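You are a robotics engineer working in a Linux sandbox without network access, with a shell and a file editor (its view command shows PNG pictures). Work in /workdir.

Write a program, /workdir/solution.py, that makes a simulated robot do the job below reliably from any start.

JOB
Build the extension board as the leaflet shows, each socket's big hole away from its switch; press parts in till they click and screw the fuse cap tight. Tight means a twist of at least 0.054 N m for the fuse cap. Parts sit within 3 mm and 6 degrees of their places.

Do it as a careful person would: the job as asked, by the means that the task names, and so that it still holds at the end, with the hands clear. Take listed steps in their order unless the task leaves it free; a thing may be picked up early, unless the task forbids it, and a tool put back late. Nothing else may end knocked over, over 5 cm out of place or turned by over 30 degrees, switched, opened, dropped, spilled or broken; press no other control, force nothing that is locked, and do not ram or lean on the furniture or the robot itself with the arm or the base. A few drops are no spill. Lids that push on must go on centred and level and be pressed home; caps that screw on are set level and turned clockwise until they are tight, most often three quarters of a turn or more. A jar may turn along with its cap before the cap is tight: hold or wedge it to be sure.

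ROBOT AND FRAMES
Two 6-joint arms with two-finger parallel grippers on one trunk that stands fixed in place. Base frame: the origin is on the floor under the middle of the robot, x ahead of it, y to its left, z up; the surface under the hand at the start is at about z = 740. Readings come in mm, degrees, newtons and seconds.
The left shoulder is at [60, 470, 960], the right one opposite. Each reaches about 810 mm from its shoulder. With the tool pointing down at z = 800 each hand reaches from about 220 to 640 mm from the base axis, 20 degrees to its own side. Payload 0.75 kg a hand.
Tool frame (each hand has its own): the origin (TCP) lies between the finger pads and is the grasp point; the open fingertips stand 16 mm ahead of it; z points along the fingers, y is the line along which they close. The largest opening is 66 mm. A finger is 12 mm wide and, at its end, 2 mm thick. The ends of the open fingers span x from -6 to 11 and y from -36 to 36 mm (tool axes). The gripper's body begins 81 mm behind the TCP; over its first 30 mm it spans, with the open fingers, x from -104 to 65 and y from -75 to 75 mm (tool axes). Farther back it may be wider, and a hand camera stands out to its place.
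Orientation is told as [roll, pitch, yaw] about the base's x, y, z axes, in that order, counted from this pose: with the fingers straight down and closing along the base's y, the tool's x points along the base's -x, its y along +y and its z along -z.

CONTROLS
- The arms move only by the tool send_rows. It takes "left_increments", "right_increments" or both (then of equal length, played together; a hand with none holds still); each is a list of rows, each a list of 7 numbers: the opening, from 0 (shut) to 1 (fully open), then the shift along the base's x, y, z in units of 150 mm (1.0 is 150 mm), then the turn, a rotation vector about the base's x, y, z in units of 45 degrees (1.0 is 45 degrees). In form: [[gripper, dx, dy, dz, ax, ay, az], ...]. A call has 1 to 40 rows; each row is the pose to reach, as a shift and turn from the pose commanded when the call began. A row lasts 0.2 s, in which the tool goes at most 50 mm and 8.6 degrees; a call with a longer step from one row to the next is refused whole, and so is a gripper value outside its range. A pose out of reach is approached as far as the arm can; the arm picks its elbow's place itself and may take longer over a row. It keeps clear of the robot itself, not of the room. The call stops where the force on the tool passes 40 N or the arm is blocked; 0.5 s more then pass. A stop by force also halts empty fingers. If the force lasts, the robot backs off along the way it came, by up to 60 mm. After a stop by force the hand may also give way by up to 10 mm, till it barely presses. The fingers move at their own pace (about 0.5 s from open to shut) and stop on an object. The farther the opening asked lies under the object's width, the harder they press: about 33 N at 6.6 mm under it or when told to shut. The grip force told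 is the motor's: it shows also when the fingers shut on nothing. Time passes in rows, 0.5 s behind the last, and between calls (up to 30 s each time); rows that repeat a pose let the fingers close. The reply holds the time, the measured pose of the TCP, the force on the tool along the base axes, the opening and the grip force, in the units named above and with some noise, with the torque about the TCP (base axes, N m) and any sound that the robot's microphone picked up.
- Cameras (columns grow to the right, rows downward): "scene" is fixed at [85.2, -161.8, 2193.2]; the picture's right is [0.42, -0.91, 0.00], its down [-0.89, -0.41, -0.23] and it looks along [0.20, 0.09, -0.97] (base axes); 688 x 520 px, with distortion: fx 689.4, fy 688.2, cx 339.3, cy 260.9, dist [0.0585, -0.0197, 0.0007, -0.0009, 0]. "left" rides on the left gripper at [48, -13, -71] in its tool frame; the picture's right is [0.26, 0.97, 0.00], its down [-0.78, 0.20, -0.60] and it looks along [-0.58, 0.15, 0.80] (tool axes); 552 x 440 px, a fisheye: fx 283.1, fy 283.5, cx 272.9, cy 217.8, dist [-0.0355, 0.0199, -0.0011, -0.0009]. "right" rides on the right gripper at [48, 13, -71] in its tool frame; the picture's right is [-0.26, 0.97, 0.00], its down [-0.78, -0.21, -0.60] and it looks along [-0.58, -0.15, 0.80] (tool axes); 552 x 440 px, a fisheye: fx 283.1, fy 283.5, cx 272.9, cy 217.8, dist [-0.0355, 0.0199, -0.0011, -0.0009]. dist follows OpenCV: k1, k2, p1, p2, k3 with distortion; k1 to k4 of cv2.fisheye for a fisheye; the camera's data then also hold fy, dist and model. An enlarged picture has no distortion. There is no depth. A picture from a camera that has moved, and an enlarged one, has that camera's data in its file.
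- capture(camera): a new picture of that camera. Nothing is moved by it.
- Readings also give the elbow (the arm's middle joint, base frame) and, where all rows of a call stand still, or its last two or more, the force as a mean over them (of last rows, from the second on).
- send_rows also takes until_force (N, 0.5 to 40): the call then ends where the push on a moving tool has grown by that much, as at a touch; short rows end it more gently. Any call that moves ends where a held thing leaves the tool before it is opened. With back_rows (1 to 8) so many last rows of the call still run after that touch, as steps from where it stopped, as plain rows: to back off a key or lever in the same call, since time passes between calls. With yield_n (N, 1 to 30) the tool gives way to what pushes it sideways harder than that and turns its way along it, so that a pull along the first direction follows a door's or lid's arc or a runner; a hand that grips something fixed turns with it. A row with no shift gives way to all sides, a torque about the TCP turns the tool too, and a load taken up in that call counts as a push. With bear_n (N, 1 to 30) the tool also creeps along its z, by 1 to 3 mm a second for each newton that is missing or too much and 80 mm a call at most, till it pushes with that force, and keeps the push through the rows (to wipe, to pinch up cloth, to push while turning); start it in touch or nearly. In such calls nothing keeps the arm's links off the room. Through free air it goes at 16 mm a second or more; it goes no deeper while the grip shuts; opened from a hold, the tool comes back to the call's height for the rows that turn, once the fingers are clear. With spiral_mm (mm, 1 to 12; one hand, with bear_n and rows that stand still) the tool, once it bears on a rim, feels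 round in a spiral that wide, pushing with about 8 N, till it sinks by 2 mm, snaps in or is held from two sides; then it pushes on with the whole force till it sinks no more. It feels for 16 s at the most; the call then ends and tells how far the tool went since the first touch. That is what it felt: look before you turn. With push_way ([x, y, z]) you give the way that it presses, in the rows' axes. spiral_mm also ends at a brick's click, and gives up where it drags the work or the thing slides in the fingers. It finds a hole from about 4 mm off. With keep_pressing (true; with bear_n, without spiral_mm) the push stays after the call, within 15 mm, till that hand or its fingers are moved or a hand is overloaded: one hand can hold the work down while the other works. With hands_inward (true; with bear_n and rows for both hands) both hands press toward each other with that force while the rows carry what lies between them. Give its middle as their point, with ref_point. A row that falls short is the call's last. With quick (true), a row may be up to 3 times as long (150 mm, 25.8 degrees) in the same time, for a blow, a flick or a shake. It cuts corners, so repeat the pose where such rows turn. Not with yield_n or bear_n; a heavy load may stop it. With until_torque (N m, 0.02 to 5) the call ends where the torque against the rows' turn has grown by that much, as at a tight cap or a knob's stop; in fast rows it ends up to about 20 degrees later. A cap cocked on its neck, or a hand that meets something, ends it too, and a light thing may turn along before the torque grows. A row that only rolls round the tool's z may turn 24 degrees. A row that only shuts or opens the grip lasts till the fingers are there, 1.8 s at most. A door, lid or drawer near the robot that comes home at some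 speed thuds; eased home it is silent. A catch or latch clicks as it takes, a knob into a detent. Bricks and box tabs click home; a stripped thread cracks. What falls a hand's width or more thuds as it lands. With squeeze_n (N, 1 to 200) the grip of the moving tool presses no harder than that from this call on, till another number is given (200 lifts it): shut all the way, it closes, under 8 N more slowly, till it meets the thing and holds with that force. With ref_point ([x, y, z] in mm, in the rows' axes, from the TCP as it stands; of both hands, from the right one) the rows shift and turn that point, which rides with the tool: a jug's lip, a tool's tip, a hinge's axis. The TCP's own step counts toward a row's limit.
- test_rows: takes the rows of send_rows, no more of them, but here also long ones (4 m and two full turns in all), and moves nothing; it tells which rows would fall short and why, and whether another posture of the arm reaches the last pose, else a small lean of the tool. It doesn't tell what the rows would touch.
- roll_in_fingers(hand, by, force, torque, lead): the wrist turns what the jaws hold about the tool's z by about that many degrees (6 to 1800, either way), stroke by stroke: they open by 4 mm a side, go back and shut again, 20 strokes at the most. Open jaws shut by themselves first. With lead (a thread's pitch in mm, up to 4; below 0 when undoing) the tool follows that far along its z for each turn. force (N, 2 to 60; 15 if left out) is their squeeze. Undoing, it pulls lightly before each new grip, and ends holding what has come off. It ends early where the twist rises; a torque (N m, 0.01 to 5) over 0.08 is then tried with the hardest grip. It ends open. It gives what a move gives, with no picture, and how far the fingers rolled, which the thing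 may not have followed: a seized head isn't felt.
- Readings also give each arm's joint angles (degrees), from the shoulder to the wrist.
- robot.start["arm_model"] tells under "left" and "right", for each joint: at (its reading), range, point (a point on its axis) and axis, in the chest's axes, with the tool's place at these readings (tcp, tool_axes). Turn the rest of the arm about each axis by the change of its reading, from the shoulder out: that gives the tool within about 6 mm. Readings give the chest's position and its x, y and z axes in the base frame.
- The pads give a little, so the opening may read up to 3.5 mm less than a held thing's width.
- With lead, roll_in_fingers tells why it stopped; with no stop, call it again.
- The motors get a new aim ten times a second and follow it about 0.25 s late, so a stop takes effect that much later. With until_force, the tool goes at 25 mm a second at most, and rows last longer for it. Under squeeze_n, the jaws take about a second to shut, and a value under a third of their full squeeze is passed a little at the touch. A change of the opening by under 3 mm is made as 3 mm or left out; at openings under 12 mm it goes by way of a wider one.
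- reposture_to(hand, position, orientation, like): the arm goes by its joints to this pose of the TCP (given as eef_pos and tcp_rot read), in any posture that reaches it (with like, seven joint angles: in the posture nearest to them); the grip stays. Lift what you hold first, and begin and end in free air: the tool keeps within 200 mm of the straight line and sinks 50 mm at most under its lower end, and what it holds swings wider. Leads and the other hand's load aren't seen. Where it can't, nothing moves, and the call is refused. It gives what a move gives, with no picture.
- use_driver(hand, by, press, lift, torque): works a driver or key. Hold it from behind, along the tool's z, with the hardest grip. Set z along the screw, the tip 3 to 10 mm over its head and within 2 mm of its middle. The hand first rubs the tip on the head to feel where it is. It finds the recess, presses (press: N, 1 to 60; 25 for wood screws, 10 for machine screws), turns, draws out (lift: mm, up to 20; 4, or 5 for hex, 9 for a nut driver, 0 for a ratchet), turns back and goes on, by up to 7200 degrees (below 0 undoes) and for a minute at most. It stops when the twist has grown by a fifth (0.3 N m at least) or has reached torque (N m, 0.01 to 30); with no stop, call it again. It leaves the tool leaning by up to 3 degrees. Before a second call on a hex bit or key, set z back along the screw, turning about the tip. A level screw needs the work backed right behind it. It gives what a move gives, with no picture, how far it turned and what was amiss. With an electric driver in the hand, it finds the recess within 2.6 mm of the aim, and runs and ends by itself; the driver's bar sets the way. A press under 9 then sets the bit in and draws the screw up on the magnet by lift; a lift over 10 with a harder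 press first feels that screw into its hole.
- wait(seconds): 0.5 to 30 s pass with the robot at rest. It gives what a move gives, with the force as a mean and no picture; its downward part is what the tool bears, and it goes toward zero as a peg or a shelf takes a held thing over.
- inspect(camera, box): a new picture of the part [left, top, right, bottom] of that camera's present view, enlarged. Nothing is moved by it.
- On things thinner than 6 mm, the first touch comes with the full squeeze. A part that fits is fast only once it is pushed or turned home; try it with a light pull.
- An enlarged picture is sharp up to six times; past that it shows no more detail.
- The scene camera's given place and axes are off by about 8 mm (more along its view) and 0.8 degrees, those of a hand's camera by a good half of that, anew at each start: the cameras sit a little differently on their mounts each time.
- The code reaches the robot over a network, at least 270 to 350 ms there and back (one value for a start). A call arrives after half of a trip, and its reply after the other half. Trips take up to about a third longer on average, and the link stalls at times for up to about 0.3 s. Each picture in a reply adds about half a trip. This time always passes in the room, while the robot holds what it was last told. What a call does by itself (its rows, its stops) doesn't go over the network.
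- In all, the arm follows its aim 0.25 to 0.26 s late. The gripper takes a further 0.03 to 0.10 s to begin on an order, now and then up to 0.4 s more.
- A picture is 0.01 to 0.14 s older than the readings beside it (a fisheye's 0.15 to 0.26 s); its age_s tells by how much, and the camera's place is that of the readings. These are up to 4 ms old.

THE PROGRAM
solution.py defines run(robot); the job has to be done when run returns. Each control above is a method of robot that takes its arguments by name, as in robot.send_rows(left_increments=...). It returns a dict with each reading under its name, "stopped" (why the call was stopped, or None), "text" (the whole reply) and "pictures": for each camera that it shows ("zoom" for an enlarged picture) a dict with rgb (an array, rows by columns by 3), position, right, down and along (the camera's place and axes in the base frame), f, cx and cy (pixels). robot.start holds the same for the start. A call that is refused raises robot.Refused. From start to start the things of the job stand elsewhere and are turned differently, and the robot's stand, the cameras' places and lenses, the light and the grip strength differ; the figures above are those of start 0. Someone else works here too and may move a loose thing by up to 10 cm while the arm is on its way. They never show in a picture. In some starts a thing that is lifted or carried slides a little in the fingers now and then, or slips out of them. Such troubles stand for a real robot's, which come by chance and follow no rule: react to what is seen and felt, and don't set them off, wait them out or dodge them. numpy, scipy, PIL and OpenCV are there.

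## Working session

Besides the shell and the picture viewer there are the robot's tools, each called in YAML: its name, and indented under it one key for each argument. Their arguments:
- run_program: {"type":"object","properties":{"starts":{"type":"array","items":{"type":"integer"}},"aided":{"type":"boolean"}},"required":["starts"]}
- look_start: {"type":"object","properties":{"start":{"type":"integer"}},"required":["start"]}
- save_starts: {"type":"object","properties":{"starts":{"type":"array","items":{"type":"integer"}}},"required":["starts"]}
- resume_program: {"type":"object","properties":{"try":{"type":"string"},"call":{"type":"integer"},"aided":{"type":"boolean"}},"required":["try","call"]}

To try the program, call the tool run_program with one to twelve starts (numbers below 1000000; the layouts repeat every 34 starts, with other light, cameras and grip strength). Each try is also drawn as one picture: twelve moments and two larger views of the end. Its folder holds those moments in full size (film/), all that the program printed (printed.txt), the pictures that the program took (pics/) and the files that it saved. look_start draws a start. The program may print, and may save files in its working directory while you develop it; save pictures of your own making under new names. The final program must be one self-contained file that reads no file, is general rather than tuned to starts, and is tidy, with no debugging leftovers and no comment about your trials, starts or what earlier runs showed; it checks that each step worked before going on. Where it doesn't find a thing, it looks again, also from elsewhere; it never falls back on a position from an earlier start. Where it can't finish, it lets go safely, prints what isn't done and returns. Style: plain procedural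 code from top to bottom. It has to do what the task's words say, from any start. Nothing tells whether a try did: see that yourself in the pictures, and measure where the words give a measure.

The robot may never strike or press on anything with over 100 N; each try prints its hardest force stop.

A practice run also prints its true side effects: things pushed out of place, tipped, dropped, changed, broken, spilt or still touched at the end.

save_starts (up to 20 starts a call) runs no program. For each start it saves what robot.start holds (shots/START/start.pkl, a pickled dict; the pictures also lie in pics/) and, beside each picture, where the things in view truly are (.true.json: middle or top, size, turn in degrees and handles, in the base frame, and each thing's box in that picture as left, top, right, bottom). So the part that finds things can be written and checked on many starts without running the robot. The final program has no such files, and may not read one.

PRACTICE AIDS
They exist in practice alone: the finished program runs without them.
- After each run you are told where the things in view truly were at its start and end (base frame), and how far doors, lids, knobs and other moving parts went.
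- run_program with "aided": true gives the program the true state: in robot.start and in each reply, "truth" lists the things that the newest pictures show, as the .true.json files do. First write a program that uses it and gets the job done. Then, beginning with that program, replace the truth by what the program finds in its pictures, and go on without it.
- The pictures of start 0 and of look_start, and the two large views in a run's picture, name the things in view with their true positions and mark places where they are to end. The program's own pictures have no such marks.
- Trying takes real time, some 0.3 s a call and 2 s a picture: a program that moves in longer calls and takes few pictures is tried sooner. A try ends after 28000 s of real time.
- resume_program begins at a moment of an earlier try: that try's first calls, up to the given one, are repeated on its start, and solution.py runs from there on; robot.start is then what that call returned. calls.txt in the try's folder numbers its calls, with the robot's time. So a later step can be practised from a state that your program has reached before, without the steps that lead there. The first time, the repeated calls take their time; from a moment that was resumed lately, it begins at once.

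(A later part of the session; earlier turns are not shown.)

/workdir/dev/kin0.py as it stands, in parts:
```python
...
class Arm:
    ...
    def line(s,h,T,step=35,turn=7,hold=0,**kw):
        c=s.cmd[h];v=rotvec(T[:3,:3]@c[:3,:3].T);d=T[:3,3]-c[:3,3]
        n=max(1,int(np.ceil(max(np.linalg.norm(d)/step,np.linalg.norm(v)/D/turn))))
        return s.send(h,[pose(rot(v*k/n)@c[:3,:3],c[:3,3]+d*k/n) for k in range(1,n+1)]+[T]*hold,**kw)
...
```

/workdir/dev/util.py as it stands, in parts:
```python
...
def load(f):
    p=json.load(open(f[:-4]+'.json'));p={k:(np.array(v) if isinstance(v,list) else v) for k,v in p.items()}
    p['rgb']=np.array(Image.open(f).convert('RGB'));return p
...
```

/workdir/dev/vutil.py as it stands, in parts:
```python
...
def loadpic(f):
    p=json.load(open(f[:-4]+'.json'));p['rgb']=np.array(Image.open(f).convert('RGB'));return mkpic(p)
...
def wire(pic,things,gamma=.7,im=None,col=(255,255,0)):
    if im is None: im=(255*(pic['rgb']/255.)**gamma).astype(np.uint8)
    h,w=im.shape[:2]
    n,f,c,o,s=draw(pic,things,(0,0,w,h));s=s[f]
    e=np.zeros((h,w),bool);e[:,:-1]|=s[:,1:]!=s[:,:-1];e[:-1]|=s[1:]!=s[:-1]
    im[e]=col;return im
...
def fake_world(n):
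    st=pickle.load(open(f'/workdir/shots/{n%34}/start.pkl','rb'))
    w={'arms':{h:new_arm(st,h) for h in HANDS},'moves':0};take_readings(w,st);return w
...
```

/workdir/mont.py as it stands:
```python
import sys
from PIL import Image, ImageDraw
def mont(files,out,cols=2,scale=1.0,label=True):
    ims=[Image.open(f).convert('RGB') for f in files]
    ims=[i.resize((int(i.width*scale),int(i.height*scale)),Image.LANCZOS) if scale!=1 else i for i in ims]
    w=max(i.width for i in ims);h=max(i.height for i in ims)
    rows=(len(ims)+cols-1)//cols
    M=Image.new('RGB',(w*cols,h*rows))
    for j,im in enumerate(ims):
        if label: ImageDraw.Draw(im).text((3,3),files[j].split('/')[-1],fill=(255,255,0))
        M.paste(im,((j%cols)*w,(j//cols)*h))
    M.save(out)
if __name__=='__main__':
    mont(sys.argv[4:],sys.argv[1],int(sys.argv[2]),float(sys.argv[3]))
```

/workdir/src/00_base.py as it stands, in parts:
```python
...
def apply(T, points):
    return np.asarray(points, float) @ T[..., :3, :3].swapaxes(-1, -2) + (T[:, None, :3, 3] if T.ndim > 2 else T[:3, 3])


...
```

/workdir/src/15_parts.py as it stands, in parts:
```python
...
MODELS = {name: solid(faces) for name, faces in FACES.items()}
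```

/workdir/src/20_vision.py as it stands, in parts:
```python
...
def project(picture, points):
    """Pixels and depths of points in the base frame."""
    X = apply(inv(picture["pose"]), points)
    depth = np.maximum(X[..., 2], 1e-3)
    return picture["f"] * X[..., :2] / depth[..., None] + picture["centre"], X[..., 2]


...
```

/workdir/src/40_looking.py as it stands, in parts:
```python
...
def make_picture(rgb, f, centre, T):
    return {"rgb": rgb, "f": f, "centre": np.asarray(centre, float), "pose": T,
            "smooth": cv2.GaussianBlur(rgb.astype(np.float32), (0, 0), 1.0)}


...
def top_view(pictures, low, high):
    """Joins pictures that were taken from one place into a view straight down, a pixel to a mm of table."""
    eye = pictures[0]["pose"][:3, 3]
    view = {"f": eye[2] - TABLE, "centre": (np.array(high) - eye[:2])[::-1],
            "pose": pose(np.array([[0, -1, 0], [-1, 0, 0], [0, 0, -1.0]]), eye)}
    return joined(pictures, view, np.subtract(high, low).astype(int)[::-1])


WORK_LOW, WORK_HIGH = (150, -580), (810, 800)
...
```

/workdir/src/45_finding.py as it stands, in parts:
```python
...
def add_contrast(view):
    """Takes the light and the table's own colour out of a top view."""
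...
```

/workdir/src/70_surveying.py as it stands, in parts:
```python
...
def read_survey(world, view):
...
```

```bash
cd /workdir && cat src/80_inserting.py; for f in dev/ins.py dev/tracing.py dev/e27.py dev/e32.py dev/e11.py; do echo "#### $f"; cat $f; done
```

```text
# ---------------------------------------------------------------- putting parts in
# A part is tilted so that one corner of its foot dips into the hole, with room to spare. The corner is
# then moved against the hole's walls, and the part is righted as it goes down along them.

STEPS = [(name, at(20, y, 6)) for name, (y, _) in RAIL_PLACES.items()]
STEPS += [("surge guard", at(-108, 0, 6)), ("frame", at(0, 0, 29)), ("charger", at(-106, 24, 24))]
STEPS += [("socket", at(x, 24, 24)) for x in COLUMNS] + [("switch", at(x, -30, 24)) for x in COLUMNS]
STEPS += [("holder", at(-113, -30, 24)), ("lamp", at(-86, -30, 24)), ("cover", at(0, 0, 40))]
STEPS += [("fuse", at(-113, -30, 40)), ("cap", at(-113, -30, 52))]
# Each kind's foot: its size and its tilts along x and y; the room that its corner is given; and how far
# under the rim it lies when dipped, when fully worked in and when seated. The cover's holes go over the
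# modules, so its corner is that of the modules and its room lies outward.
FEET = {kind: dict(zip(("size", "tilts", "spare", "dip", "depth", "guide"), map(np.array, values)))
        for kinds, *values in (
            (RAIL_PLACES, (200, 12), (2, 23), 2.8, 4.3, 8, 7),
            (["surge guard"], (24, 40), (17, 10), 2.8, 3.8, 6, 5.5),
            (["frame"], (260, 104), (1.5, 3.8), 2.8, 3.6, 5.5, 5),
            (["charger"], (18, 40), (24, 11), 2.8, 4.7, 13, 16),
            (["socket"], (36, 40), (12, 11), 2.8, 4.7, 13, 16),
            (["switch"], (18, 25), (24, 18), 2.8, 4.5, 13, 16),
            (["holder"], (14, 14), (24, 24), 2.0, 3.6, 13, 16),
            (["lamp"], (10, 10), (24, 24), 1.8, 3.0, 13, 16),
            (["cover"], (240, 93), (9, 7), -2.8, 3.6, 4.5, 12),
            (["fuse"], (6, 6), (24, 24), 1.2, 2.2, 13, 20),
            (["cap"], (13, 13), (10, 10), -1.2, 1.6, 4, 8))
        for kind in kinds}


def board_model(world):
    """The board as it is built so far. What lies under the frame is too dim to be of use."""
    seated = [thing for thing in world["things"] if thing["state"] == "seated"]
    faces = FACES["shell"]
    if any(thing["kind"] == "frame" for thing in seated):
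        faces = SHELL_WALL + patch(rectangle(260, 104), 20, "shade")
        seated = [thing for thing in seated if thing["place"][2, 3] > 20]
    return solid(faces + [face for thing in seated for face in placed(FACES[thing["kind"]], thing["place"])])


def move_board(world, T):
    world["board"]["pose"] = T
    for thing in world["things"]:
        if thing["state"] == "seated":
            thing["pose"] = T @ thing["place"]


def look_at_board(world, arm, picture, place, doubt):
    T = world["board"]["pose"]
    others = [fingers(arm)] + ([(MODELS[arm["held"]["kind"]], held_pose(arm))] if arm["held"] else [])
    covariance = about(T, apply(T, place[:3, 3]), (doubt, doubt, 1.0), (0.3, 0.3, doubt / 3))
    fit = locate(picture, board_model(world), T, covariance, others)
    trace("board", fit and round(fit["score"], 2), fit and twist_to(T @ place, fit["pose"] @ place), picture=picture, fits=[fit])
    if not fit or fit["score"] < 0.4:
        raise Setback("the board isn't where it was")
    move_board(world, fit["pose"])


def line_up(world, arm, place, doubt):
    """Finds the held part and the board in one picture."""
    kind = arm["held"]["kind"]
    low, high = bounds(kind)
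    rim = frame_points(low[0] - 45, high[0] + 45, low[1] - 45, high[1] + 45, FEET[kind]["guide"], 30)
    picture = hand_picture(world, arm, np.vstack([surroundings(kind, held_pose(arm), 6),
                                                  apply(world["board"]["pose"] @ place, rim)]))
    look_in_hand(arm, picture, [(board_model(world), world["board"]["pose"])])
    look_at_board(world, arm, picture, place, doubt)


def corners_of(kind):
    """The ways in which the foot of a part can lead: toward its corners, or all round."""
    if kind in ROUND:
        return list(rz(np.arange(0, 360, 45))[:, :2, 0])
    return [np.array(signs) for signs in ((1, 1), (-1, 1), (-1, -1), (1, -1))[:2 if kind == "cover" else 4]]


def dipped(kind, corner, sideways, depth, tilt):
    """The pose, from its seat, of a tilted part whose corner lies so far beyond its place and under the rim."""
    foot = FEET[kind]
    angles, point = foot["tilts"] * corner * tilt, np.r_[corner * foot["size"] / 2, 0]
    return pose(rot((-angles[1], angles[0], 0)), point + np.r_[corner * sideways, foot["guide"] - depth]) @ pose(p=-point)


def best_corner(world, arm, place, tried):
    """The corner with which the hand has most room, and that rather pushes the board back than away."""
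    kind, seat = arm["held"]["kind"], world["board"]["pose"] @ place
    maps, corners = relief(world), corners_of(kind)
    tools = np.array([seat @ dipped(kind, corner, 0, 4, 1) @ inv(arm["in hand"]) for corner in corners])
    q, final = joints_for(arm, tools), joints_for(arm, seat @ inv(arm["in hand"]))
    tips = clearances(maps[:1], tools, opened(TIP_POINTS, arm["opening"]))[0]
    points = np.vstack([opened(ROOT_POINTS, arm["opening"]), BODY_POINTS])
    body = clearances(maps[1:2], tools, points)[0]
    drift = seat[:2, :2].T @ (world["board"]["pose"] - world["home"])[:2, 3]
    eye = apply(tools, arm["camera"][None, :3, 3])[:, 0] - tools[:, :3, 3]
    costs = (np.abs(q - final).max(1) / 15 + np.maximum(6 - leeway(q), 0) * 3 + np.maximum(1 - tips, 0)
             + np.maximum(6 - body, 0) * 3 + 50 * near_stand(arm, q, points) + np.array(corners) @ drift * FEET[kind]["spare"] / 25
             + np.maximum(0.65 - eye[:, 2] / np.linalg.norm(eye, axis=1), 0) * 12
             + [2 * sum(np.array_equal(corner, other) for other in tried) for corner in corners])
    trace("corners", costs, leeway(q).round(), tips.round(), body.round())
    return corners[costs.argmin()]


def height_left(world, arm, place):
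    """How far the highest corner of the held part's foot stands above its seat."""
    foot = level(rectangle(*FEET[arm["held"]["kind"]]["size"]), 0)
    return apply(inv(world["board"]["pose"] @ place) @ held_pose(arm), foot)[:, 2].max()


def work_in(world, arm, place, corner):
    """Takes the held part from above its hole down into it; True if it went in."""
    kind = arm["held"]["kind"]
    size, _, spare, dip, depth, guide = FEET[kind].values()
    over, long = 0.7 * spare, size[0] > 100

    def tool(*stage):
        return world["board"]["pose"] @ place @ dipped(kind, corner, *stage) @ inv(arm["in hand"])

    glide(world, arm, tool(-spare, -8, 1), 15)
    line_up(world, arm, place, 2)
    point = apply(arm["in hand"], np.r_[corner * size / 2, 0])
    arrive(world, arm, tool(-spare, -3, 1), np.array([point, arm["in hand"][:3, 3]]), 1.0)
    trace("above", corner, cstate(world, arm, place, corner))
    sink(world, arm, tool(-spare, dip, 1), point)
    trace("dipped", cstate(world, arm, place, corner), arm["force"])
    # Stages: sideways in x and y, depth, tilt along x and y, push along x and y, and the rows that it takes.
    stages = [(-spare, -spare, dip, 1, 1, 0, 0, 0)]
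    if long:
        stages += [(over, -spare, dip + 0.5, 1, 1, 1, 0, 3), (over, -spare, dip + 0.5, 0, 1, 1, 0, 3)]
    stages += [(over, over, dip + 1, not long, 1, 1, 1, 3), (over, over, min(depth, 2 * dip + 1), 0, 0, 1, 1, 8),
               (0, 0, depth, 0, 0, 0, 0, 3)]
    for a, b in zip(stages, stages[1:]):
        rows = np.linspace(a, b, b[-1] + 1)[1:]
        path = joints_for(arm, np.array([tool(row[:2], row[2], row[3:5]) for row in rows]))
        pushes = (rows[:, 5:7] * corner * np.copysign(0.4, spare)) @ (world["board"]["pose"] @ place)[:3, :2].T
        follow(world, arm, path, [strain(arm, q, apply(true_pose(arm, q), point), push) for q, push in zip(path, pushes)])
        trace("stage", cstate(world, arm, place, corner), arm["force"])
    line_up(world, arm, place, 3)
    trace("in?", round(height_left(world, arm, place), 1), off(world, arm, place))
    return guide - height_left(world, arm, place) > 0.4 * min(depth, guide)


def press(world, arm, point, forces=(12, 20, 27, 34, 41, 48)):
    """Pushes down at a point, harder each time, till something clicks."""
    push, before = strain(arm, arm["target"], point, -UP), 0
    for force in forces:
        ramp = np.r_[np.linspace(before, force, 5)[1:], force]
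        reply, before = follow(world, arm, [arm["target"]] * 5, np.outer(ramp, push), pressing=True), force
        trace("press", force, twist_to(true_pose(arm, arm["target"]), tool_pose(arm)), arm["force"])
        if "snap" in reply["text"] or reply["stopped"]:
            break
    follow(world, arm, [arm["target"]] * 2, pressing=True)
    return "snap" in reply["text"]


def touch_board(world, arms, spot):
    """Sets the shut fingertips of the best placed of these hands on a spot of the board; gives that arm."""
    maps, point = relief(world), apply(world["board"]["pose"], spot)
    tools = pose(ATTITUDES, point - ATTITUDES @ FINGERTIP)
    costs = np.array([tool_costs(arm, maps, raised(tools, 6), np.zeros(len(tools)), True) for arm in arms])
    if not np.isfinite(costs.min()):
        raise Setback("no hand can press on the board")
    arm, T = arms[costs.min(1).argmin()], tools[costs.min(0).argmin()]
    make_way(world, arm)
    arm["grip"] = 0
    travel(world, arm, joints_for(arm, raised(T, 40)))
    look_at_board(world, arm, hand_picture(world, arm, box_corners(point - 70, point + (70, 70, 0))), pose(p=spot), 4)
    T = shifted(T, apply(world["board"]["pose"], spot) - point)
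    arrive(world, arm, raised(T, 4), FINGERTIP[None], 1.2)
    glide(world, arm, T, 3)
    return arm


def press_with_fingertips(world, thing):
    spot = (22, -7) if thing["kind"] in ("frame", "cover") else (0, 0)
    arm = touch_board(world, list(world["arms"].values()), apply(thing["place"], (*spot, bounds(thing["kind"])[1][2])))
    clicked = press(world, arm, apply(true_pose(arm, arm["target"]), FINGERTIP))
    glide(world, arm, raised(true_pose(arm, arm["target"]), HOVER))
    return clicked


def release_height(kind):
    """How far above its seat a part is let go, where the fingers can't follow it all the way."""
    return float(FEET[kind]["guide"] - FEET[kind]["depth"] + 1.5) if kind in ("cover", "fuse") else 0.0


def insert(world, move):
    arm = move["arm"]
    thing, tried = arm["held"], []
    kind = thing["kind"]
    place = raised(inv(world["board"]["pose"]) @ move["to"], -release_height(kind))
    travel(world, arm, joints_for(arm, raised(move["to"] @ move["grasp"], HOVER)))
    line_up(world, arm, place, 4)
    checkpoint(world, "above%d" % world["step"])
    wins = 0
    for _ in range(10):
        tried.append(best_corner(world, arm, place, tried))
        if work_in(world, arm, place, tried[-1]):
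            wins += 1
            if wins >= world.get("repeat", 1):
                break
        glide(world, arm, raised(tool_pose(arm), 8 + FEET[kind]["guide"] - height_left(world, arm, place)))
    else:
        raise Setback(f"the {kind} doesn't go in")
    trace("TRIES", kind, wins, len(tried))
    clicked = kind in (*RAIL_PLACES, "fuse")
    if not release_height(kind):
        glide(world, arm, raised(true_pose(arm, arm["target"]), -max(height_left(world, arm, place) - 1, 0)), 3)
        clicked = clicked or press(world, arm, apply(world["board"]["pose"] @ place, middle(kind)), (12, 20, 27))
    let_go(world, arm, 2.5)
    glide(world, arm, raised(true_pose(arm, arm["target"]), HOVER))
    thing.update(state="seated", place=place, pose=world["board"]["pose"] @ place)
    picture = hand_picture(world, arm, surroundings(kind, thing["pose"], 25))
    fit = locate(picture, MODELS[kind], thing["pose"], spread((1.5, 1.5, 4), 1), [fingers(arm), *neighbours(world, thing)])
    trace("check", round(fit["score"], 2), twist_to(np.eye(4), inv(thing["pose"]) @ fit["pose"]), picture=picture, fits=[fit])
    if not clicked:
        trace("fingertips", press_with_fingertips(world, thing))


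#### dev/ins.py
def off(world,arm,place): 
    P=inv(world['board']['pose']@place)@held_pose(arm);return np.r_[P[:3,3],rotvec(P[:3,:3])]
def cstate(world,arm,place,sg):
    F=FEET[arm['held']['kind']];a,b=F['size'];guide=F['guide']
    M=inv(world['board']['pose']@place)@held_pose(arm);c=np.r_[sg*(a,b)/2,0]
    p=apply(M,c)-c
    return np.r_[p[:2]*np.sign(sg)*np.sign(F['spare']),guide-p[2],rotvec(M[:3,:3])]
def go(world,first,last):
    world.setdefault('home',world['board']['pose'])
    for world['step'] in range(first,last):
        kind,place=STEPS[world['step']]
        print('=====',world['step'],kind)
        for attempt in range(3):
            try:
                thing=[t for t in world['things'] if t['kind']==kind and t['state']=='loose'][0]
                move=fetch(world,thing,world['board']['pose']@raised(place,release_height(kind)))
                insert(world,move)
                break
            except Setback as e:
                print('SETBACK',e)
                if any(a['held'] for a in world['arms'].values()): return
                for a in world['arms'].values():
                    if tool_pose(a)[2,3]<850: glide(world,a,raised(tool_pose(a),50))
                remap(world)
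        else: return
        checkpoint(world,'done%d'%world['step'])
#### dev/tracing.py
import pickle,time,os,sys
from PIL import Image
np.set_printoptions(precision=2,suppress=True,linewidth=220)
TRACE={'n':0,'world':None}
def trace(*a,picture=None,fits=()):
    tag=''
    if picture is not None:
        TRACE['n']+=1;tag='#%d'%TRACE['n']
        im=(255*(picture['rgb']/255.)**.7).astype(np.uint8)
        for r in fits:
            if r is None: continue
            px=project(picture,apply(r['pose'],r['edges']['points']))[0]
            for (u,v),m in zip(px,r['matched']):
                cv2.circle(im,(int(round(u)),int(round(v))),1,(0,255,0) if m>.5 else (255,0,255),-1)
        Image.fromarray(im).save('o%03d.jpg'%TRACE['n'],quality=88)
        pickle.dump({'jpg':cv2.imencode('.jpg',picture['rgb'],[1,96])[1],**{k:v for k,v in picture.items() if k not in('rgb','smooth')},
           'fits':[r and r['pose'] for r in fits],'tag':a[:2],'arms':{h:{k:v for k,v in arm.items() if k!='lens'} for h,arm in TRACE['world']['arms'].items()},
           'things':TRACE['world']['things']},open('p%03d.pkl'%TRACE['n'],'wb'))
    print('[%d]'%TRACE['world']['robot'].calls,*[str(x).replace('np.float64','') for x in a],tag,flush=True)
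KNOWN=('time_s','eef_pos','tcp_rot','wrist_force','mean force','moment','opening','gripper_force','joint angles','elbow','chest position','chest axes','stops so far')
class Counted:
    def __init__(s,robot,calls=0): s.r=robot;s.calls=calls;s.start=robot.start;s.Refused=robot.Refused;s.last=robot.start
    def __getattr__(s,name):
        def f(**k):
            r=getattr(s.r,name)(**k);s.calls+=1;s.last=r
            extra=[l for l in r['text'].split('\n') if l.split(':')[0].replace('left_','').replace('right_','') not in KNOWN and 'joints allow' not in l and name!='inspect']
            if extra: print('[%d] ROBOT'%s.calls,name,' | '.join(extra)[:400])
            return r
        return f
def checkpoint(world,name):
    pickle.dump({**{k:v for k,v in world.items() if k not in('robot','room','table')},'table':np.packbits(world['table']),'calls':world['robot'].calls,'start':{'pictures':{'scene':world['robot'].start['pictures']['scene']}}},open('ck_%s.pkl'%name,'wb'))
    print('CHECKPOINT',name,world['robot'].calls)
def restore(robot,f):
    w=pickle.load(open(f,'rb'));w['robot']=Counted(robot,w['calls']);w['robot'].start=w['start'];TRACE['world']=w
    w['table']=np.unpackbits(w['table']).reshape(MAP_SIZE)>0;w['room']=room_heights(w);take_readings(w,robot.start);return w
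#### dev/e27.py
def run(robot):
    world=restore(robot,'/workdir/runs/033_start0/ck_done10.pkl')
    world['repeat']=1
    t=[t for t in world['things'] if t['kind']=='socket' and t['place'][0,3]>90][0]
    print(press_with_fingertips(world,t))
    go(world,11,14)
    world['repeat']=3
    go(world,14,16)
#### dev/e32.py
def run(robot):
    world=restore(robot,'/workdir/runs/035_start0/ck_done15.pkl')
    block=[t for t in world['things'] if t['kind']=='block'][0]
    block['pose']=block['pose']@at(0,0,0,180)
    world['things'].append({"kind":"fuse","in block":True,"pose":block['pose']@FUSE_IN_BLOCK,"state":"loose"})
    world['repeat']=1
    go(world,17,18)
    cap=[t for t in world['things'] if t['kind']=='cap'][0];place=STEPS[18][1]
    move=fetch(world,cap,world['board']['pose']@raised(place,4));arm=move['arm']
    place=raised(inv(world['board']['pose'])@move['to'],-4)
    travel(world,arm,joints_for(arm,raised(move['to']@move['grasp'],HOVER)))
    line_up(world,arm,place,4)
    tried=[];wins=0
    for k in range(14):
        tried.append(best_corner(world,arm,place,tried))
        ok=work_in(world,arm,place,tried[-1]);wins+=ok;print('RESULT',ok)
        if ok: break
        glide(world,arm,raised(tool_pose(arm),10))
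    def roll(a,n,**k):
        q=arm['target'].copy();q[5]=a;r=follow(world,arm,list(np.linspace(arm['target'],q,n+1)[1:])+[q.copy()]*2,**k)
        trace('roll',round(a),'%.2f'%(arm['aim']-arm['joints'])[5],r[arm['hand']+'_moment'][2],apply(inv(world['board']['pose']@place),tool_pose(arm)[:3,3]),arm['force'],round(arm['opening'],1))
    for stroke in range(5):
        set_grip(world,arm,0,squeeze_n=10)
        while arm['target'][5]<139: roll(min(140,arm['target'][5]+(300 if stroke<3 else 28)),8 if stroke<3 else 4)
        thing,arm['held']=arm['held'],None
        set_grip(world,arm,40)
        glide(world,arm,raised(true_pose(arm,arm['target']),22))
        roll(-140,30)
        P=world['board']['pose']@place
        pic=hand_picture(world,arm,box_corners(P[:3,3]-50,P[:3,3]+(50,50,20)));look_at_board(world,arm,pic,place,3)
        P=world['board']['pose']@place;g=locate(pic,MODELS['cap'],raised(P,3),spread((.2,.2,3),.3),[fingers(arm),(board_model(world),world['board']['pose'])]);trace('cap',g['score'],(inv(P)@g['pose'])[:3,3])
        if stroke==4 or g['score']<.5: break
        T=pose(true_pose(arm,arm['target'])[:3,:3],apply(g['pose'],(0,0,23)))
        arrive(world,arm,raised(T,8),np.array([(0,0,9)]),.8);glide(world,arm,T,3);trace('regrasp',twist_to(T,tool_pose(arm)))
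        arm['held']=thing
    glide(world,arm,raised(tool_pose(arm),50))
#### dev/e11.py
def run(robot):
    world=restore(robot,'/workdir/runs/013_start0/ck_cal.pkl')
    for h in HANDS: travel(world,world['arms'][h],PARKED[h])
    seen={}
    for t in world['things']:
        if t['kind'] in('holder','cap','block','cover','lamp'):
            scene_picture(world,surroundings(t['kind'],t['pose'],10))
            for x in world['robot'].last.get('truth',[]): seen[x['name']]=x
    for x in seen.values(): print({k:v for k,v in x.items() if k!='box'})
```

```bash
cd /workdir && ls runs; for f in dev/e8.py dev/e9.py dev/e10.py dev/e19.py dev/vutil.py dev/t10.py dev/t8.py; do echo "#### $f"; cat $f; done; ls shots/0 shots/0/pics runs/010_start0 | head -60
```

```text
003_start0
004_start0
004_start1
005_start0
006_start0
007_start0
007_start13
007_start2
007_start27
007_start30
007_start6
008_start0
008_start1
009_start0
010_start0
010_start17
011_start1
011_start11
011_start14
011_start24
011_start25
011_start31
011_start32
011_start4
011_start8
011_start9
012_start0
013_start0
014_start0
015_start0
016_start0
017_start0
018_start0
019_start0
020_start0
021_start0
022_start0
023_start0
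024_start0
025_start0
026_start0
027_start0
028_start0
029_start0
030_start0
031_start0
032_start0
033_start0
034_start0
035_start0
036_start0
037_start0
038_start0
039_start0
040_start0
041_start0
042_start0
043_start0
044_start0
045_start0
046_start0
047_start0
#### dev/e8.py
def run(robot):
    robot=Counted(robot)
    world={'robot':robot,'arms':{h:new_arm(robot.start,h) for h in HANDS},'moves':0};TRACE['world']=world
    take_readings(world,robot.start)
    for h in HANDS: reposture(world,world['arms'][h],PARKED[h])
    survey(world)
    trace([(t['kind'],round(t['merit'],2)) for t in world['things']])
    for h in HANDS: print(calibrate(world,world['arms'][h]),time.process_time())
    world['room']=room_heights(world)
    checkpoint(world,'cal')
    kind,place,guide=STEPS[0]
    thing=[t for t in world['things'] if t['kind']==kind][0]
    move=fetch(world,thing,world['board']['pose']@place);arm=move['arm']
    place=inv(world['board']['pose'])@move['to']
    travel(world,arm,joints_for(arm,raised(move['to']@move['grasp'],HOVER)))
    for h in (guide+8,guide+4,guide+4):
        pic=hand_picture(world,arm,np.vstack([surroundings(kind,tool_pose(arm)@arm['in hand'],10),surroundings(kind,move['to'],25)]))
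        look_in_hand(world,arm,pic);B=look_at_board(world,arm,pic,place,2);move_board(world,B)
        T=B@place@inv(arm['in hand'])
        print(arrive(world,arm,raised(T,h),apply(arm['in hand'],[(-100,0,0),(100,0,0)]),.5),twist_to(raised(T,h),tool_pose(arm)),arm['bias'])
    checkpoint(world,'above')
    for h in (guide,guide-3,1,-1):
        glide(world,arm,raised(T,h),2);trace(h,twist_to(T,tool_pose(arm)),arm['force'])
    for F in (4,8,12,16,20,25,30):
        e=strain(arm,arm['target'],apply(T,(2,0,12)),-UP*F)
        r=follow(world,arm,[arm['target']]*3,extra=e);trace(F,twist_to(T,tool_pose(arm)),arm['force'],r[arm['hand']+'_moment'],arm['aim']-arm['joints'])
    follow(world,arm,[arm['target']]*3);trace(0,twist_to(T,tool_pose(arm)),arm['force'])
    let_go(world,arm,3);glide(world,arm,raised(T,70))
    pic=hand_picture(world,arm,surroundings(kind,move['to'],25))
    B=look_at_board(world,arm,pic,place,2);thing['pose']=B@place;look_at(world,arm,thing,2)
#### dev/e9.py
def run(robot):
    world=restore(robot,'/workdir/runs/013_start0/ck_above.pkl');arm=world['arms']['left']
    kind,place,guide=STEPS[0];thing=arm['held']
    T=raised(true_pose(arm,arm['target']),-(guide+4))
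    for h in (guide,guide-3,1,-1):
        glide(world,arm,raised(T,h),2);trace(h,twist_to(T,tool_pose(arm)),arm['force'])
    for F in (2,4,6,8,12,16,20,25,30):
        e=strain(arm,arm['target'],apply(T,(2,0,12)),-UP*F)
        r=follow(world,arm,[arm['target']]*3,extra=e);trace(F,twist_to(T,tool_pose(arm)),arm['force'],r[arm['hand']+'_moment'],arm['aim']-arm['joints'])
    print([k for k in r if k not in robot.start])
    for h in (0,2,4,7,10):
        glide(world,arm,raised(T,h),2);trace(h,twist_to(T,tool_pose(arm)),arm['force'])
    pic=hand_picture(world,arm,surroundings(kind,thing['pose'] if 0 else tool_pose(arm)@arm['in hand'],25))
    trace('x',picture=pic)
#### dev/e10.py
def run(robot):
    world=restore(robot,'/workdir/runs/013_start0/ck_cal.pkl')
    maps=relief(world);done=set()
    for side in HANDS:
      for thing in world['things']:
        kind=thing['kind'];c=centre_of(thing)
        if kind in done or kind in('shell','neutral rail','live rail') or ('left' if c[1]>0 else 'right')!=side: continue
        done.add(kind);arm=world['arms'][side];make_way(world,arm)
        if kind=='charger': thing['pose']=at(306,-106,740,-168)@resting('charger',(82.9,0));c=centre_of(thing)
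        big=np.ptp(bounds(kind),axis=0)[0]>100
        q,slant=viewpoints(arm,maps,c,200 if big else 170);q,slant=q[slant<62],slant[slant<62]
        eyes=apply(true_pose(arm,q),arm['camera'][None,:3,3])[:,0];nov=-slant
        for k in range(6):
            i=(nov-np.abs(q-arm['joints']).sum(1)*.03).argmax();travel(world,arm,q[i])
            d=np.linalg.norm(eyes-eyes[i],axis=1);nov=np.minimum(nov,d) if k else d
            if k==0:
                seen=look_at(world,arm,thing,7)
                if seen is not None: thing['pose']=seen
            P=surroundings(kind,thing['pose'],4)
            if big and k: P=apply(thing['pose'],box_corners((-60,-58*(kind in('frame','cover'))-10,0),(40,58*(kind in('frame','cover'))+10,16))+((-1)**k*(bounds(kind)[1][0]-50)+10,0,0))
            pic=hand_picture(world,arm,P)
            fit=locate(pic,MODELS[kind],thing['pose'],spread(1.5,1),[fingers(arm)])
            trace('view',kind,fit and round(fit['score'],2),fit and twist_to(thing['pose'],fit['pose']),picture=pic,fits=[fit])
#### dev/e19.py
def run(robot):
    world=restore(robot,'/workdir/runs/024_start0/ck_above3.pkl')
    arm=world['arms']['left'];kind,place,guide=STEPS[3]
    if (inv(world['board']['pose']@place)@held_pose(arm))[0,0]<0: place=place@pose(rz(180))
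    rng=np.random.default_rng(1)
    for k in range(8):
        T=line_up(world,arm,place,guide)
        sg=[(1,1),(-1,-1),(1,-1),(-1,1)][k%4]
        tilt_in(world,arm,place,(24,40),guide,sg,(0,0) if k<4 else rng.choice([-1.,1.],2))
        T=line_up(world,arm,place,guide);trace('seen',off(world,arm,place))
        glide(world,arm,raised(T,guide+10))
#### dev/vutil.py
import json,sys,pickle,time
from PIL import Image
import os,glob
for f in sorted(glob.glob('/workdir/src/[0-9]*.py')):
    exec(compile(open(f).read(),f,'exec'))
np.set_printoptions(precision=2,suppress=True,linewidth=200)
def mkpic(p):
    rgb=p['rgb']
    return {'rgb':rgb,'f':p['f'],'centre':np.array([p['cx'],p['cy']])-0.5,'smooth':cv2.GaussianBlur(rgb.astype(np.float32),(0,0),1.0),
      'pose':pose(Rotation.from_matrix(np.array([p['right'],p['down'],p['along']]).T).as_matrix(),p['position'])}
def loadpic(f):
    p=json.load(open(f[:-4]+'.json'));p['rgb']=np.array(Image.open(f).convert('RGB'));return mkpic(p)
def overlay(pic,fits,gamma=.7):
    im=(255*(pic['rgb']/255.)**gamma).astype(np.uint8)
    for r in fits:
        if r is None: continue
        px=project(pic,apply(r['pose'],r['edges']['points']))[0]
        for (u,v),m in zip(px,r['matched']):
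            cv2.circle(im,(int(round(u)),int(round(v))),1,(0,255,0) if m>.5 else (255,0,255),-1)
    return im
def wire(pic,things,gamma=.7,im=None,col=(255,255,0)):
    if im is None: im=(255*(pic['rgb']/255.)**gamma).astype(np.uint8)
    h,w=im.shape[:2]
    n,f,c,o,s=draw(pic,things,(0,0,w,h));s=s[f]
    e=np.zeros((h,w),bool);e[:,:-1]|=s[:,1:]!=s[:,:-1];e[:-1]|=s[1:]!=s[:-1]
    im[e]=col;return im
def rectify(pic,T,z,ra,rb,s,grid=10,gamma=.7):
    A,B=np.meshgrid(np.arange(ra[0],ra[1],1/s),np.arange(rb[1],rb[0],-1/s))
    uv=project(pic,apply(T,np.stack([A,B,np.full(A.shape,z)],-1)))[0].astype(np.float32)
    im=cv2.remap(pic['rgb'],uv[...,0],uv[...,1],cv2.INTER_CUBIC)
    im=(255*(im/255.)**gamma).astype(np.uint8)
    if grid:
        ov=im.copy()
        for x in range(int(np.ceil(ra[0]/grid))*grid,ra[1],grid):
            cv2.line(ov,(int((x-ra[0])*s),0),(int((x-ra[0])*s),9999),(0,255,255),1);cv2.putText(im,str(x),(int((x-ra[0])*s),10),0,.3,(255,255,0))
        for y in range(int(np.ceil(rb[0]/grid))*grid,rb[1],grid):
            cv2.line(ov,(0,int((rb[1]-y)*s)),(9999,int((rb[1]-y)*s)),(0,255,255),1);cv2.putText(im,str(y),(0,int((rb[1]-y)*s)),0,.3,(255,255,0))
        im=cv2.addWeighted(im,.75,ov,.25,0)
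    return im
def grid(ims,cols,out,scale=1):
    h=max(i.shape[0] for i in ims);w=max(i.shape[1] for i in ims);rows=(len(ims)+cols-1)//cols
    M=np.zeros((h*rows,w*cols,3),np.uint8)
    for j,i in enumerate(ims): M[j//cols*h:j//cols*h+i.shape[0],j%cols*w:j%cols*w+i.shape[1]]=i
    if scale!=1: M=cv2.resize(M,None,fx=scale,fy=scale,interpolation=cv2.INTER_AREA)
    Image.fromarray(M).save(out)
def trace(*a,**k): print(*a)
def fake_world(n):
    st=pickle.load(open(f'/workdir/shots/{n%34}/start.pkl','rb'))
    w={'arms':{h:new_arm(st,h) for h in HANDS},'moves':0};take_readings(w,st);return w
def load_world(f):
    w=pickle.load(open(f,'rb'));w['table']=np.unpackbits(w['table']).reshape(MAP_SIZE)>0;w['room']=room_heights(w);return w
#### dev/t10.py
exec(open('dev/vutil.py').read())
for n in map(int,sys.argv[1:]):
    w=pickle.load(open(f'dev/world{n}.pkl','rb'));B=w['board']['pose'];w['room']=room_heights(w);print('start',n)
    if w['board']['kind']!='shell': continue
    for kind,place,guide in STEPS:
        T=[t for t in w['things'] if t['kind']==kind and t['state']=='loose']
        if not T: continue
        t=T[0];t0=time.time();out=[]
        for k in range(4):
            w['moves']+=1;m=plan_move(w,t,raised(B@place,9*(kind=='cover')))
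            if m is None: out.append('NONE');break
            out.append('%s %.1f %s'%(m['arm']['hand'][0],m['cost'],[round(angle_between(-(m[e]@m['grasp'])[:3,2],UP)) for e in('from','to')]))
            t['pose']=m['to']
            if m['final']: break
        t['pose']=B@place;t['state']='seated'
        print('  %-12s %.1fs'%(kind,time.time()-t0),' | '.join(out))
#### dev/t8.py
exec(open('dev/vutil.py').read())
ims=[]
for d in sys.argv[1:]:
    n=int(d.split('start')[1]);w=fake_world(n)
    v=add_contrast(top_view(pickle.load(open(d+'/tiles.pkl','rb')),WORK_LOW,WORK_HIGH,1))
    t0=time.time();read_survey(w,v);F=w['things']
    print(d,'%.0fs'%(time.time()-t0),len(F),' '.join('%s:%d'%(t['kind'][:4],t['merit']*100) for t in F),w['leaflet'][:2,3])
    pickle.dump(w,open(f'dev/world{n}.pkl','wb'))
    t0=time.time();m=relief(w)
    im=wire(v,[(MODELS[t['kind']],t['pose']) for t in F],1);P=project(v,apply(w['leaflet'],[(0,-215,0),(0,215,0)]))[0].astype(int);cv2.line(im,P[0],P[1],(255,0,0),3)
    ims.append(im)
grid(ims,2,'v/a%s.png'%sys.argv[1][-1],.4)
runs/010_start0:
calls.txt
film
film.png
found.pkl
pics
printed.txt
rec.pkl
solution.py
tiles.pkl

shots/0:
pics
start.pkl

shots/0/pics:
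000_left.json
000_left.png
000_left.true.json
000_right.json
000_right.png
000_right.true.json
000_scene.json
000_scene.png
000_scene.true.json
```

View /workdir/start0/pics/000_scene.png

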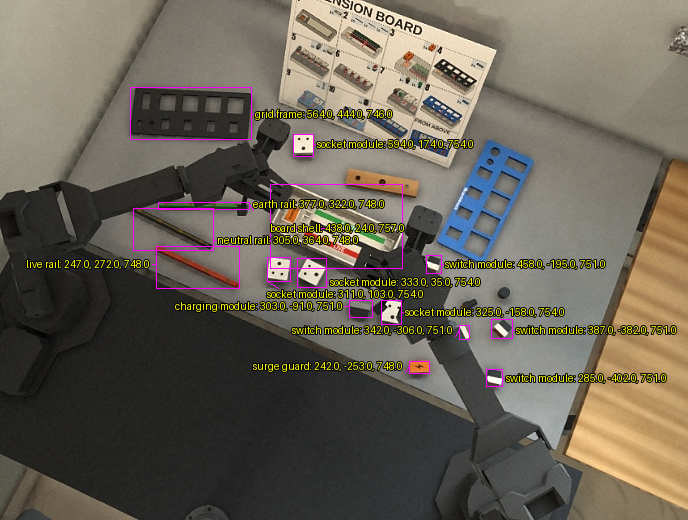

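```bash
cd /workdir && grep -n "roll\|cap\|ROBOT\|regrasp\|board" runs/047_start0/printed.txt | sed -n '8,90p' | cut -c1-200; tail -5 runs/047_start0/calls.txt; ls runs/047_start0 | grep -v "^[op][0-9]"
```

```text
32:[886] plan cap left True 0.0 22.3 [373.88 139.8  795.86] tilts [0, 0] 
33:[889] look cap [(0.8)] [ 2.66  1.14 -0.5   0.32  0.4  -0.21] #14
36:[895] in hand cap [0.35 0.78 0.75] [ 2.03  0.4   0.4   0.21  0.72 -0.09] #15
37:[897] in hand cap [0.34 0.43 0.44] [ 3.05  1.21 -0.61  0.63  3.1  -0.06] #16
38:[897] board 0.75 [ 0.72  0.63  0.14  0.15 -0.01  0.08] #17
40:[899] in hand cap [0.62 0.54 0.53] [ 2.03  0.4   0.4   0.21  0.72 -0.09] #18
41:[899] board 0.82 [-0.37 -0.33  0.46  0.09  0.17  0.07] #19
47:[908] in hand cap [0.36 0.46 0.48] [ 4.09  1.5   0.01  0.66  7.27 -0.31] #20
48:[908] board 0.66 [-0.24 -0.34 -0.32  0.03  0.08  0.06] #21
51:[910] roll 140 -0.11 0.0 [-0.65 -1.85 27.43] [-1.4  2.7  2. ] 20.1 
52:[914] roll -140 -0.65 -0.04 [ 3.02  1.27 53.39] [ 0.9 -0.4 -1.7] 39.9 
53:[915] board 0.76 [-0.8   1.42  0.26 -0.07 -0.24  0.06] #22
54:[915] cap 0.7156855390576894 [-0.07 -0.12  4.74] 
55:[919] regrasp [ 0.2  -0.51  0.28 -0.03  0.04 -0.04] 
56:[922] roll 140 0.40 -0.04 [ 0.24 -3.15 25.31] [ 0.9 -1.1  4.1] 19.8 
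57:[926] roll -140 -0.57 -0.03 [ 1.61 -0.13 53.38] [ 1.3 -0.4 -2.4] 39.9 
58:[927] board 0.73 [-3.34  0.22  0.19 -0.15  0.01  0.76] #23
59:[927] cap 0.6750128126019909 [-0.03 -0.16  3.05] 
60:[929] regrasp [-0.14  0.17  0.49 -0.07  0.02 -0.02] 
61:[932] roll 140 -0.49 0.0 [-0.67 -4.62 23.13] [-1.2  1.8  4.8] 20.1 
62:[936] roll -140 -0.51 -0.01 [ 1.62  0.11 51.71] [ 0.4 -0.8 -2. ] 39.9 
63:[937] board 0.77 [-4.66  1.1  -0.14 -0.09 -0.07  1.06] #24
64:[937] cap 0.6915782869170984 [-0.01 -0.05  1.69] 
65:[940] regrasp [-0.7   0.13 -0.21 -0.11  0.05  0.02] 
66:[942] roll -112 0.27 -0.01 [-0.91 -1.07 22.66] [ 2.4 -1.   3.1] 20.5 
67:[943] roll -84 0.03 0.02 [-0.86 -1.47 22.47] [-0.8 -0.1 -1.1] 20.5 
68:[944] roll -56 0.13 0.06 [-0.35 -2.11 22.47] [ 0.   0.3 -0.5] 20.5 
69:[945] roll -28 0.17 0.0 [ 0.05 -2.75 22.46] [-0.7 -0.4  0.7] 20.5 
70:[946] roll 0 0.38 0.06 [ 0.72 -3.63 22.35] [ 1.3 -2.6  1.1] 20.5 
71:[947] roll 28 -0.16 0.02 [ 0.93 -4.91 22.11] [ 1.2 -2.2  4.5] 20.5 
72:[948] roll 56 0.16 0.02 [ 0.85 -6.08 21.54] [-0.1 -1.9  4.4] 20.5 
73:[949] roll 84 -0.01 0.01 [ 0.43 -6.66 21.78] [-2.6  0.5  6.9] 20.5 
74:[950] roll 112 0.64 0.09 [-0.47 -6.48 21.44] [-4.   1.4  3.7] 20.1 
75:[951] roll 140 1.11 0.14 [-1.38 -4.56 21.07] [-1.8  1.6  1.7] 21.3 
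76:[955] roll -140 -0.75 -0.03 [ 1.56 -1.24 49.62] [ 0.9 -0.6 -2.4] 40.3 
77:[956] board 0.76 [-5.43  2.08  0.05 -0.02 -0.02  1.13] #25
78:[956] cap 0.7084400666065706 [-0.03 -0.    0.34] 
79:[958] regrasp [-0.54  0.75  0.3  -0.15  0.3  -0.01] 
80:[960] roll -112 0.13 0.03 [-2.24  1.09 21.92] [1.  1.5 2.2] 20.9 
81:[961] roll -84 0.85 0.16 [-3.61  4.9  21.89] [1.8 0.1 1.6] 20.9 
82:[962] roll -56 -0.12 0.03 [-0.51  1.55 21.84] [ 1.5 -0.9  1.9] 17.5 
83:[963] roll -28 0.18 0.04 [ 1.73 -1.58 21.99] [ 1.9 -2.6  1.2] 11.4 
84:[964] ROBOT send_rows stopped in row 4 (left hand): the held thing left the tool; the commanded pose is now the measured one
91:    while arm['target'][5]<139: roll(min(140,arm['target'][5]+(300 if stroke<3 else 28)),8 if stroke<3 else 4)
93:  File "solution.py", line 1915, in roll
98:<run_path>.Setback: the cap has slipped out of the fingers
960 1972.5 s send_rows
961 1974.5 s send_rows
962 1976.5 s send_rows
963 1978.5 s send_rows
964 1980.8 s send_rows
calls.txt
ck_above17.pkl
ck_done17.pkl
film
film.png
pics
printed.txt
solution.py
```

```bash
cd /workdir && for d in runs/011_* runs/007_* runs/012_start0; do echo $d $(stat -c %y $d/solution.py | cut -c12-19) $(stat -c %y $d/printed.txt | cut -c12-19) $(wc -l < $d/calls.txt) $(tail -1 $d/calls.txt); done; stat -c '%y %n' dev/e7.py dev/e6.py; cat dev/e7.py; tail -3 runs/011_start4/printed.txt
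```

```text
runs/011_start1 23:45:59 23:46:03 26 26 69.0 s reposture_to
runs/011_start11 23:45:45 23:45:49 26 26 68.4 s reposture_to
runs/011_start14 23:45:48 23:45:51 26 26 66.4 s reposture_to
runs/011_start24 23:45:34 23:45:38 26 26 73.0 s reposture_to
runs/011_start25 23:45:33 23:45:37 26 26 69.8 s reposture_to
runs/011_start31 23:45:32 23:45:35 26 26 67.4 s reposture_to
runs/011_start32 23:45:47 23:45:50 27 27 78.4 s reposture_to
runs/011_start4 23:45:48 23:45:51 26 26 66.0 s reposture_to
runs/011_start8 23:46:00 23:46:03 27 27 77.1 s reposture_to
runs/011_start9 23:45:34 23:45:38 26 26 71.6 s reposture_to
runs/007_start0 23:20:24 23:20:25 121 121 236.5 s inspect
runs/007_start13 23:20:24 23:20:25 121 121 252.1 s inspect
runs/007_start2 23:20:33 23:20:33 121 121 245.4 s inspect
runs/007_start27 23:20:31 23:20:32 121 121 248.2 s inspect
runs/007_start30 23:20:24 23:20:24 121 121 256.3 s inspect
runs/007_start6 23:20:25 23:20:25 121 121 253.1 s inspect
runs/012_start0 00:26:44 00:26:48 3 3 4.1 s inspect
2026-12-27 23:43:53.799807328 +0000 dev/e7.py
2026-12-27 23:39:33.159819034 +0000 dev/e6.py
import pickle
def run(robot):
    world={'robot':robot,'arms':{h:new_arm(robot.start,h) for h in HANDS},'levelling':np.eye(4)}
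    take_readings(world,robot.start)
    for h,s in (('left',1),('right',-1)):
        r=reposture(world,world['arms'][h],backward(h,pose(rz(-s*97)@DOWN,(30,s*235,1010))));print(r['stopped'],r['time_s'],r[h+'_eef_pos'])
    tiles=scene_tiles(world)
    pickle.dump([{k:v for k,v in t.items() if k!='smooth'} for t in tiles],open('tiles.pkl','wb'))
    rec=[];rng=np.random.default_rng(int(abs(robot.start['left_eef_pos'][0]*10)))
    for h,s in (('left',1),('right',-1)):
        arm=world['arms'][h]
        reposture(world,arm,backward(h,pose(DOWN,(330,s*470,1010))))
        n=0
        while n<3:
            b=-s*rng.uniform(-10,60);r=rng.uniform(220,700)
            T=pose(rz(b+rng.uniform(-90,90))@ry(rng.uniform(-45,0))@rz(rng.uniform(-120,120))@DOWN,(60+r*np.cos(b*DEG),s*470+r*np.sin(b*DEG),900))
            q=joints_for(arm,T)
            if q is None or T[0,3]>560 or T[0,3]<280: continue
            n+=1
            d=rng.choice([-1,1],6)
            for sg in (1,-1):
                play(world,arm,[q-sg*d*k for k in (3.5,3.5,3.5,2.8,2.1,1.5,1,.6,.3,0)])
                rec.append((h,q,sg*d,arm['joints'].copy(),arm['force']))
        reposture(world,arm,backward(h,pose(DOWN,(330,s*560,1010))))
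    pickle.dump(rec,open('rec.pkl','wb'))
None 2.3 [30.8, 235.3, 1006.1]
None 4.4 [30.0, -235.5, 1006.9]
```

```bash
cd /workdir && cat > dev/s1.py <<'EOF'
exec(open('dev/vutil.py').read())
def tiles_of(d):
    if os.path.exists(d+'/tiles.pkl'):
        return [make_picture(t['rgb'],t['f'],t['centre'],t['pose']) for t in pickle.load(open(d+'/tiles.pkl','rb'))]
    return [loadpic(f) for f in sorted(glob.glob(d+'/pics/*zoom*.png'))[:8]]
def truth(n):
    return json.load(open(f'/workdir/shots/{n%34}/pics/000_scene.true.json'))
if __name__=='__main__':
  for d in sys.argv[1:]:
    n=int(d.split('start')[1]);w=fake_world(n)
    v=add_contrast(top_view(tiles_of(d),WORK_LOW,WORK_HIGH))
    t0=time.time();read_survey(w,v);F=w['things']
    print(d,'%.0fs'%(time.time()-t0),len(F),' '.join('%s:%d'%(t['kind'][:4],t['merit']*100) for t in F),w['leaflet'][:2,3])
    im=wire(v,[(MODELS[t['kind']],t['pose']) for t in F],1);P=project(v,apply(w['leaflet'],[(0,-215,0),(0,215,0)]))[0].astype(int);cv2.line(im,P[0],P[1],(255,0,0),3)
    Image.fromarray(im).save('v/map%d.png'%n);Image.fromarray(v['rgb']).save('v/raw%d.png'%n)
EOF
(python3 dev/s1.py runs/010_* runs/011_start{1,11,14,24} > /tmp/a.txt 2>&1 &  python3 dev/s1.py runs/011_start{25,31,32,4,8,9} > /tmp/b.txt 2>&1; wait); cat /tmp/a.txt /tmp/b.txt; cat shots/0/pics/000_scene.true.json | head -c 900; ls runs/047_start0/pics | head -5
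```

```text
runs/010_start0 18s 20 shel:107 cove:140 fram:134 bloc:129 live:121 neut:128 eart:130 sock:140 sock:129 sock:128 sock:125 hold:140 surg:139 cap:139 swit:136 swit:135 lamp:133 swit:133 swit:126 char:117 [677.82  45.68]
runs/010_start17 35s 20 shel:101 cove:136 fram:113 bloc:133 live:116 neut:130 eart:127 sock:137 sock:136 sock:128 sock:124 cap:141 surg:140 swit:136 swit:133 hold:131 lamp:130 swit:130 swit:125 char:140 [691.91 165.17]
runs/011_start1 24s 20 shel:105 cove:134 fram:125 bloc:123 live:117 neut:134 eart:131 sock:133 sock:133 sock:133 sock:133 surg:141 cap:140 swit:136 hold:132 lamp:130 swit:129 swit:128 swit:122 char:123 [622.31 149.81]
runs/011_start11 24s 20 shel:106 cove:134 fram:121 bloc:123 live:107 neut:127 eart:129 sock:128 sock:126 sock:125 sock:119 cap:144 swit:135 hold:132 swit:131 swit:130 surg:129 swit:129 lamp:126 char:134 [647.97  19.75]
runs/011_start14 28s 20 shel:105 cove:133 fram:133 bloc:120 live:120 neut:128 eart:124 sock:134 sock:129 sock:127 sock:121 lamp:139 swit:136 cap:136 hold:131 surg:131 swit:129 swit:124 swit:121 char:121 [646.1  194.92]
runs/011_start24 23s 18 shel:103 cove:130 fram:129 bloc:124 neut:113 sock:134 sock:133 sock:132 sock:130 cap:136 surg:135 swit:135 swit:132 swit:131 swit:130 lamp:129 hold:121 char:127 [683.46 164.04]
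runs/011_start25 28s 20 shel:107 cove:137 fram:117 bloc:134 live:116 neut:133 eart:128 sock:138 sock:136 sock:133 sock:131 cap:142 swit:136 surg:135 lamp:134 swit:133 swit:132 swit:128 hold:125 char:143 [642.77 143.61]
runs/011_start31 23s 19 shel:106 cove:133 fram:130 bloc:122 neut:118 eart:91 sock:131 sock:128 sock:125 sock:119 hold:140 cap:138 swit:136 lamp:134 surg:134 swit:134 swit:132 swit:131 char:123 [635.09 147.81]
runs/011_start32 23s 20 shel:102 cove:132 fram:131 bloc:125 live:127 neut:125 eart:128 sock:137 sock:126 sock:120 sock:118 cap:139 lamp:135 surg:132 swit:131 swit:130 swit:126 hold:117 swit:116 char:126 [641.21  37.03]
runs/011_start4 17s 20 shel:114 cove:139 fram:130 bloc:139 live:127 neut:131 eart:127 sock:139 sock:138 sock:135 sock:134 surg:143 cap:141 hold:138 swit:133 swit:131 lamp:130 swit:128 swit:124 char:109 [628.28 143.52]
runs/011_start8 26s 19 cove:136 fram:126 bloc:125 live:92 neut:110 eart:94 sock:131 sock:130 sock:125 sock:124 surg:140 cap:139 hold:137 lamp:136 swit:136 swit:132 swit:132 swit:129 char:120 [635.5  137.93]
runs/011_start9 25s 20 shel:115 cove:135 fram:133 bloc:128 live:126 neut:132 eart:129 sock:138 sock:135 sock:133 sock:130 surg:143 cap:140 lamp:139 hold:139 swit:135 swit:133 swit:132 swit:130 char:129 [676.1 105.9]
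{"time_s": 0.0, "things": [{"name": "board shell", "centre": [438.0, 24.0, 757.0], "size": [268.0, 112.0, 34.0], "yaw": -91.0, "tilt": 0, "foot_top_z": [740.0, 774.0], "box": [270, 184, 402, 268]}, {"name": "earth rail", "centre": [377.0, 322.0, 748.0], "size": [200.0, 12.0, 16.0], "yaw": -67.0, "tilt": 0, "foot_top_z": [740.0, 756.0], "box": [158, 202, 249, 209]}, {"name": "neutral rail", "centre": [305.0, 364.0, 748.0], "size": [200.0, 12.0, 16.0], "yaw": 87.0, "tilt": 0, "foot_top_z": [740.0, 756.0], "box": [133, 208, 213, 250]}, {"name": "live rail", "centre": [247.0, 272.0, 748.0], "size": [200.0, 12.0, 16.0], "yaw": 89.0, "tilt": 0, "foot_top_z": [740.0, 756.0], "box": [156, 246, 239, 288]}, {"name": "surge guard", "centre": [242.0, -253.0, 748.0], "size": [24.0, 40.0, 16.0], "yaw": 26.0, "tilt": 0, "foot_top_z": [740.0, 756.0], "box": [409, 361, 429, 373]}, {"name": "grid frame", 1002_zoom.json
1002_zoom.png
1021_zoom.json
1021_zoom.png
909_zoom.json
```

```bash
cd /workdir && python3 mont.py v/m.png 2 0.62 v/map24.png v/map8.png v/map31.png v/map4.png
```

```text
(no output)
```

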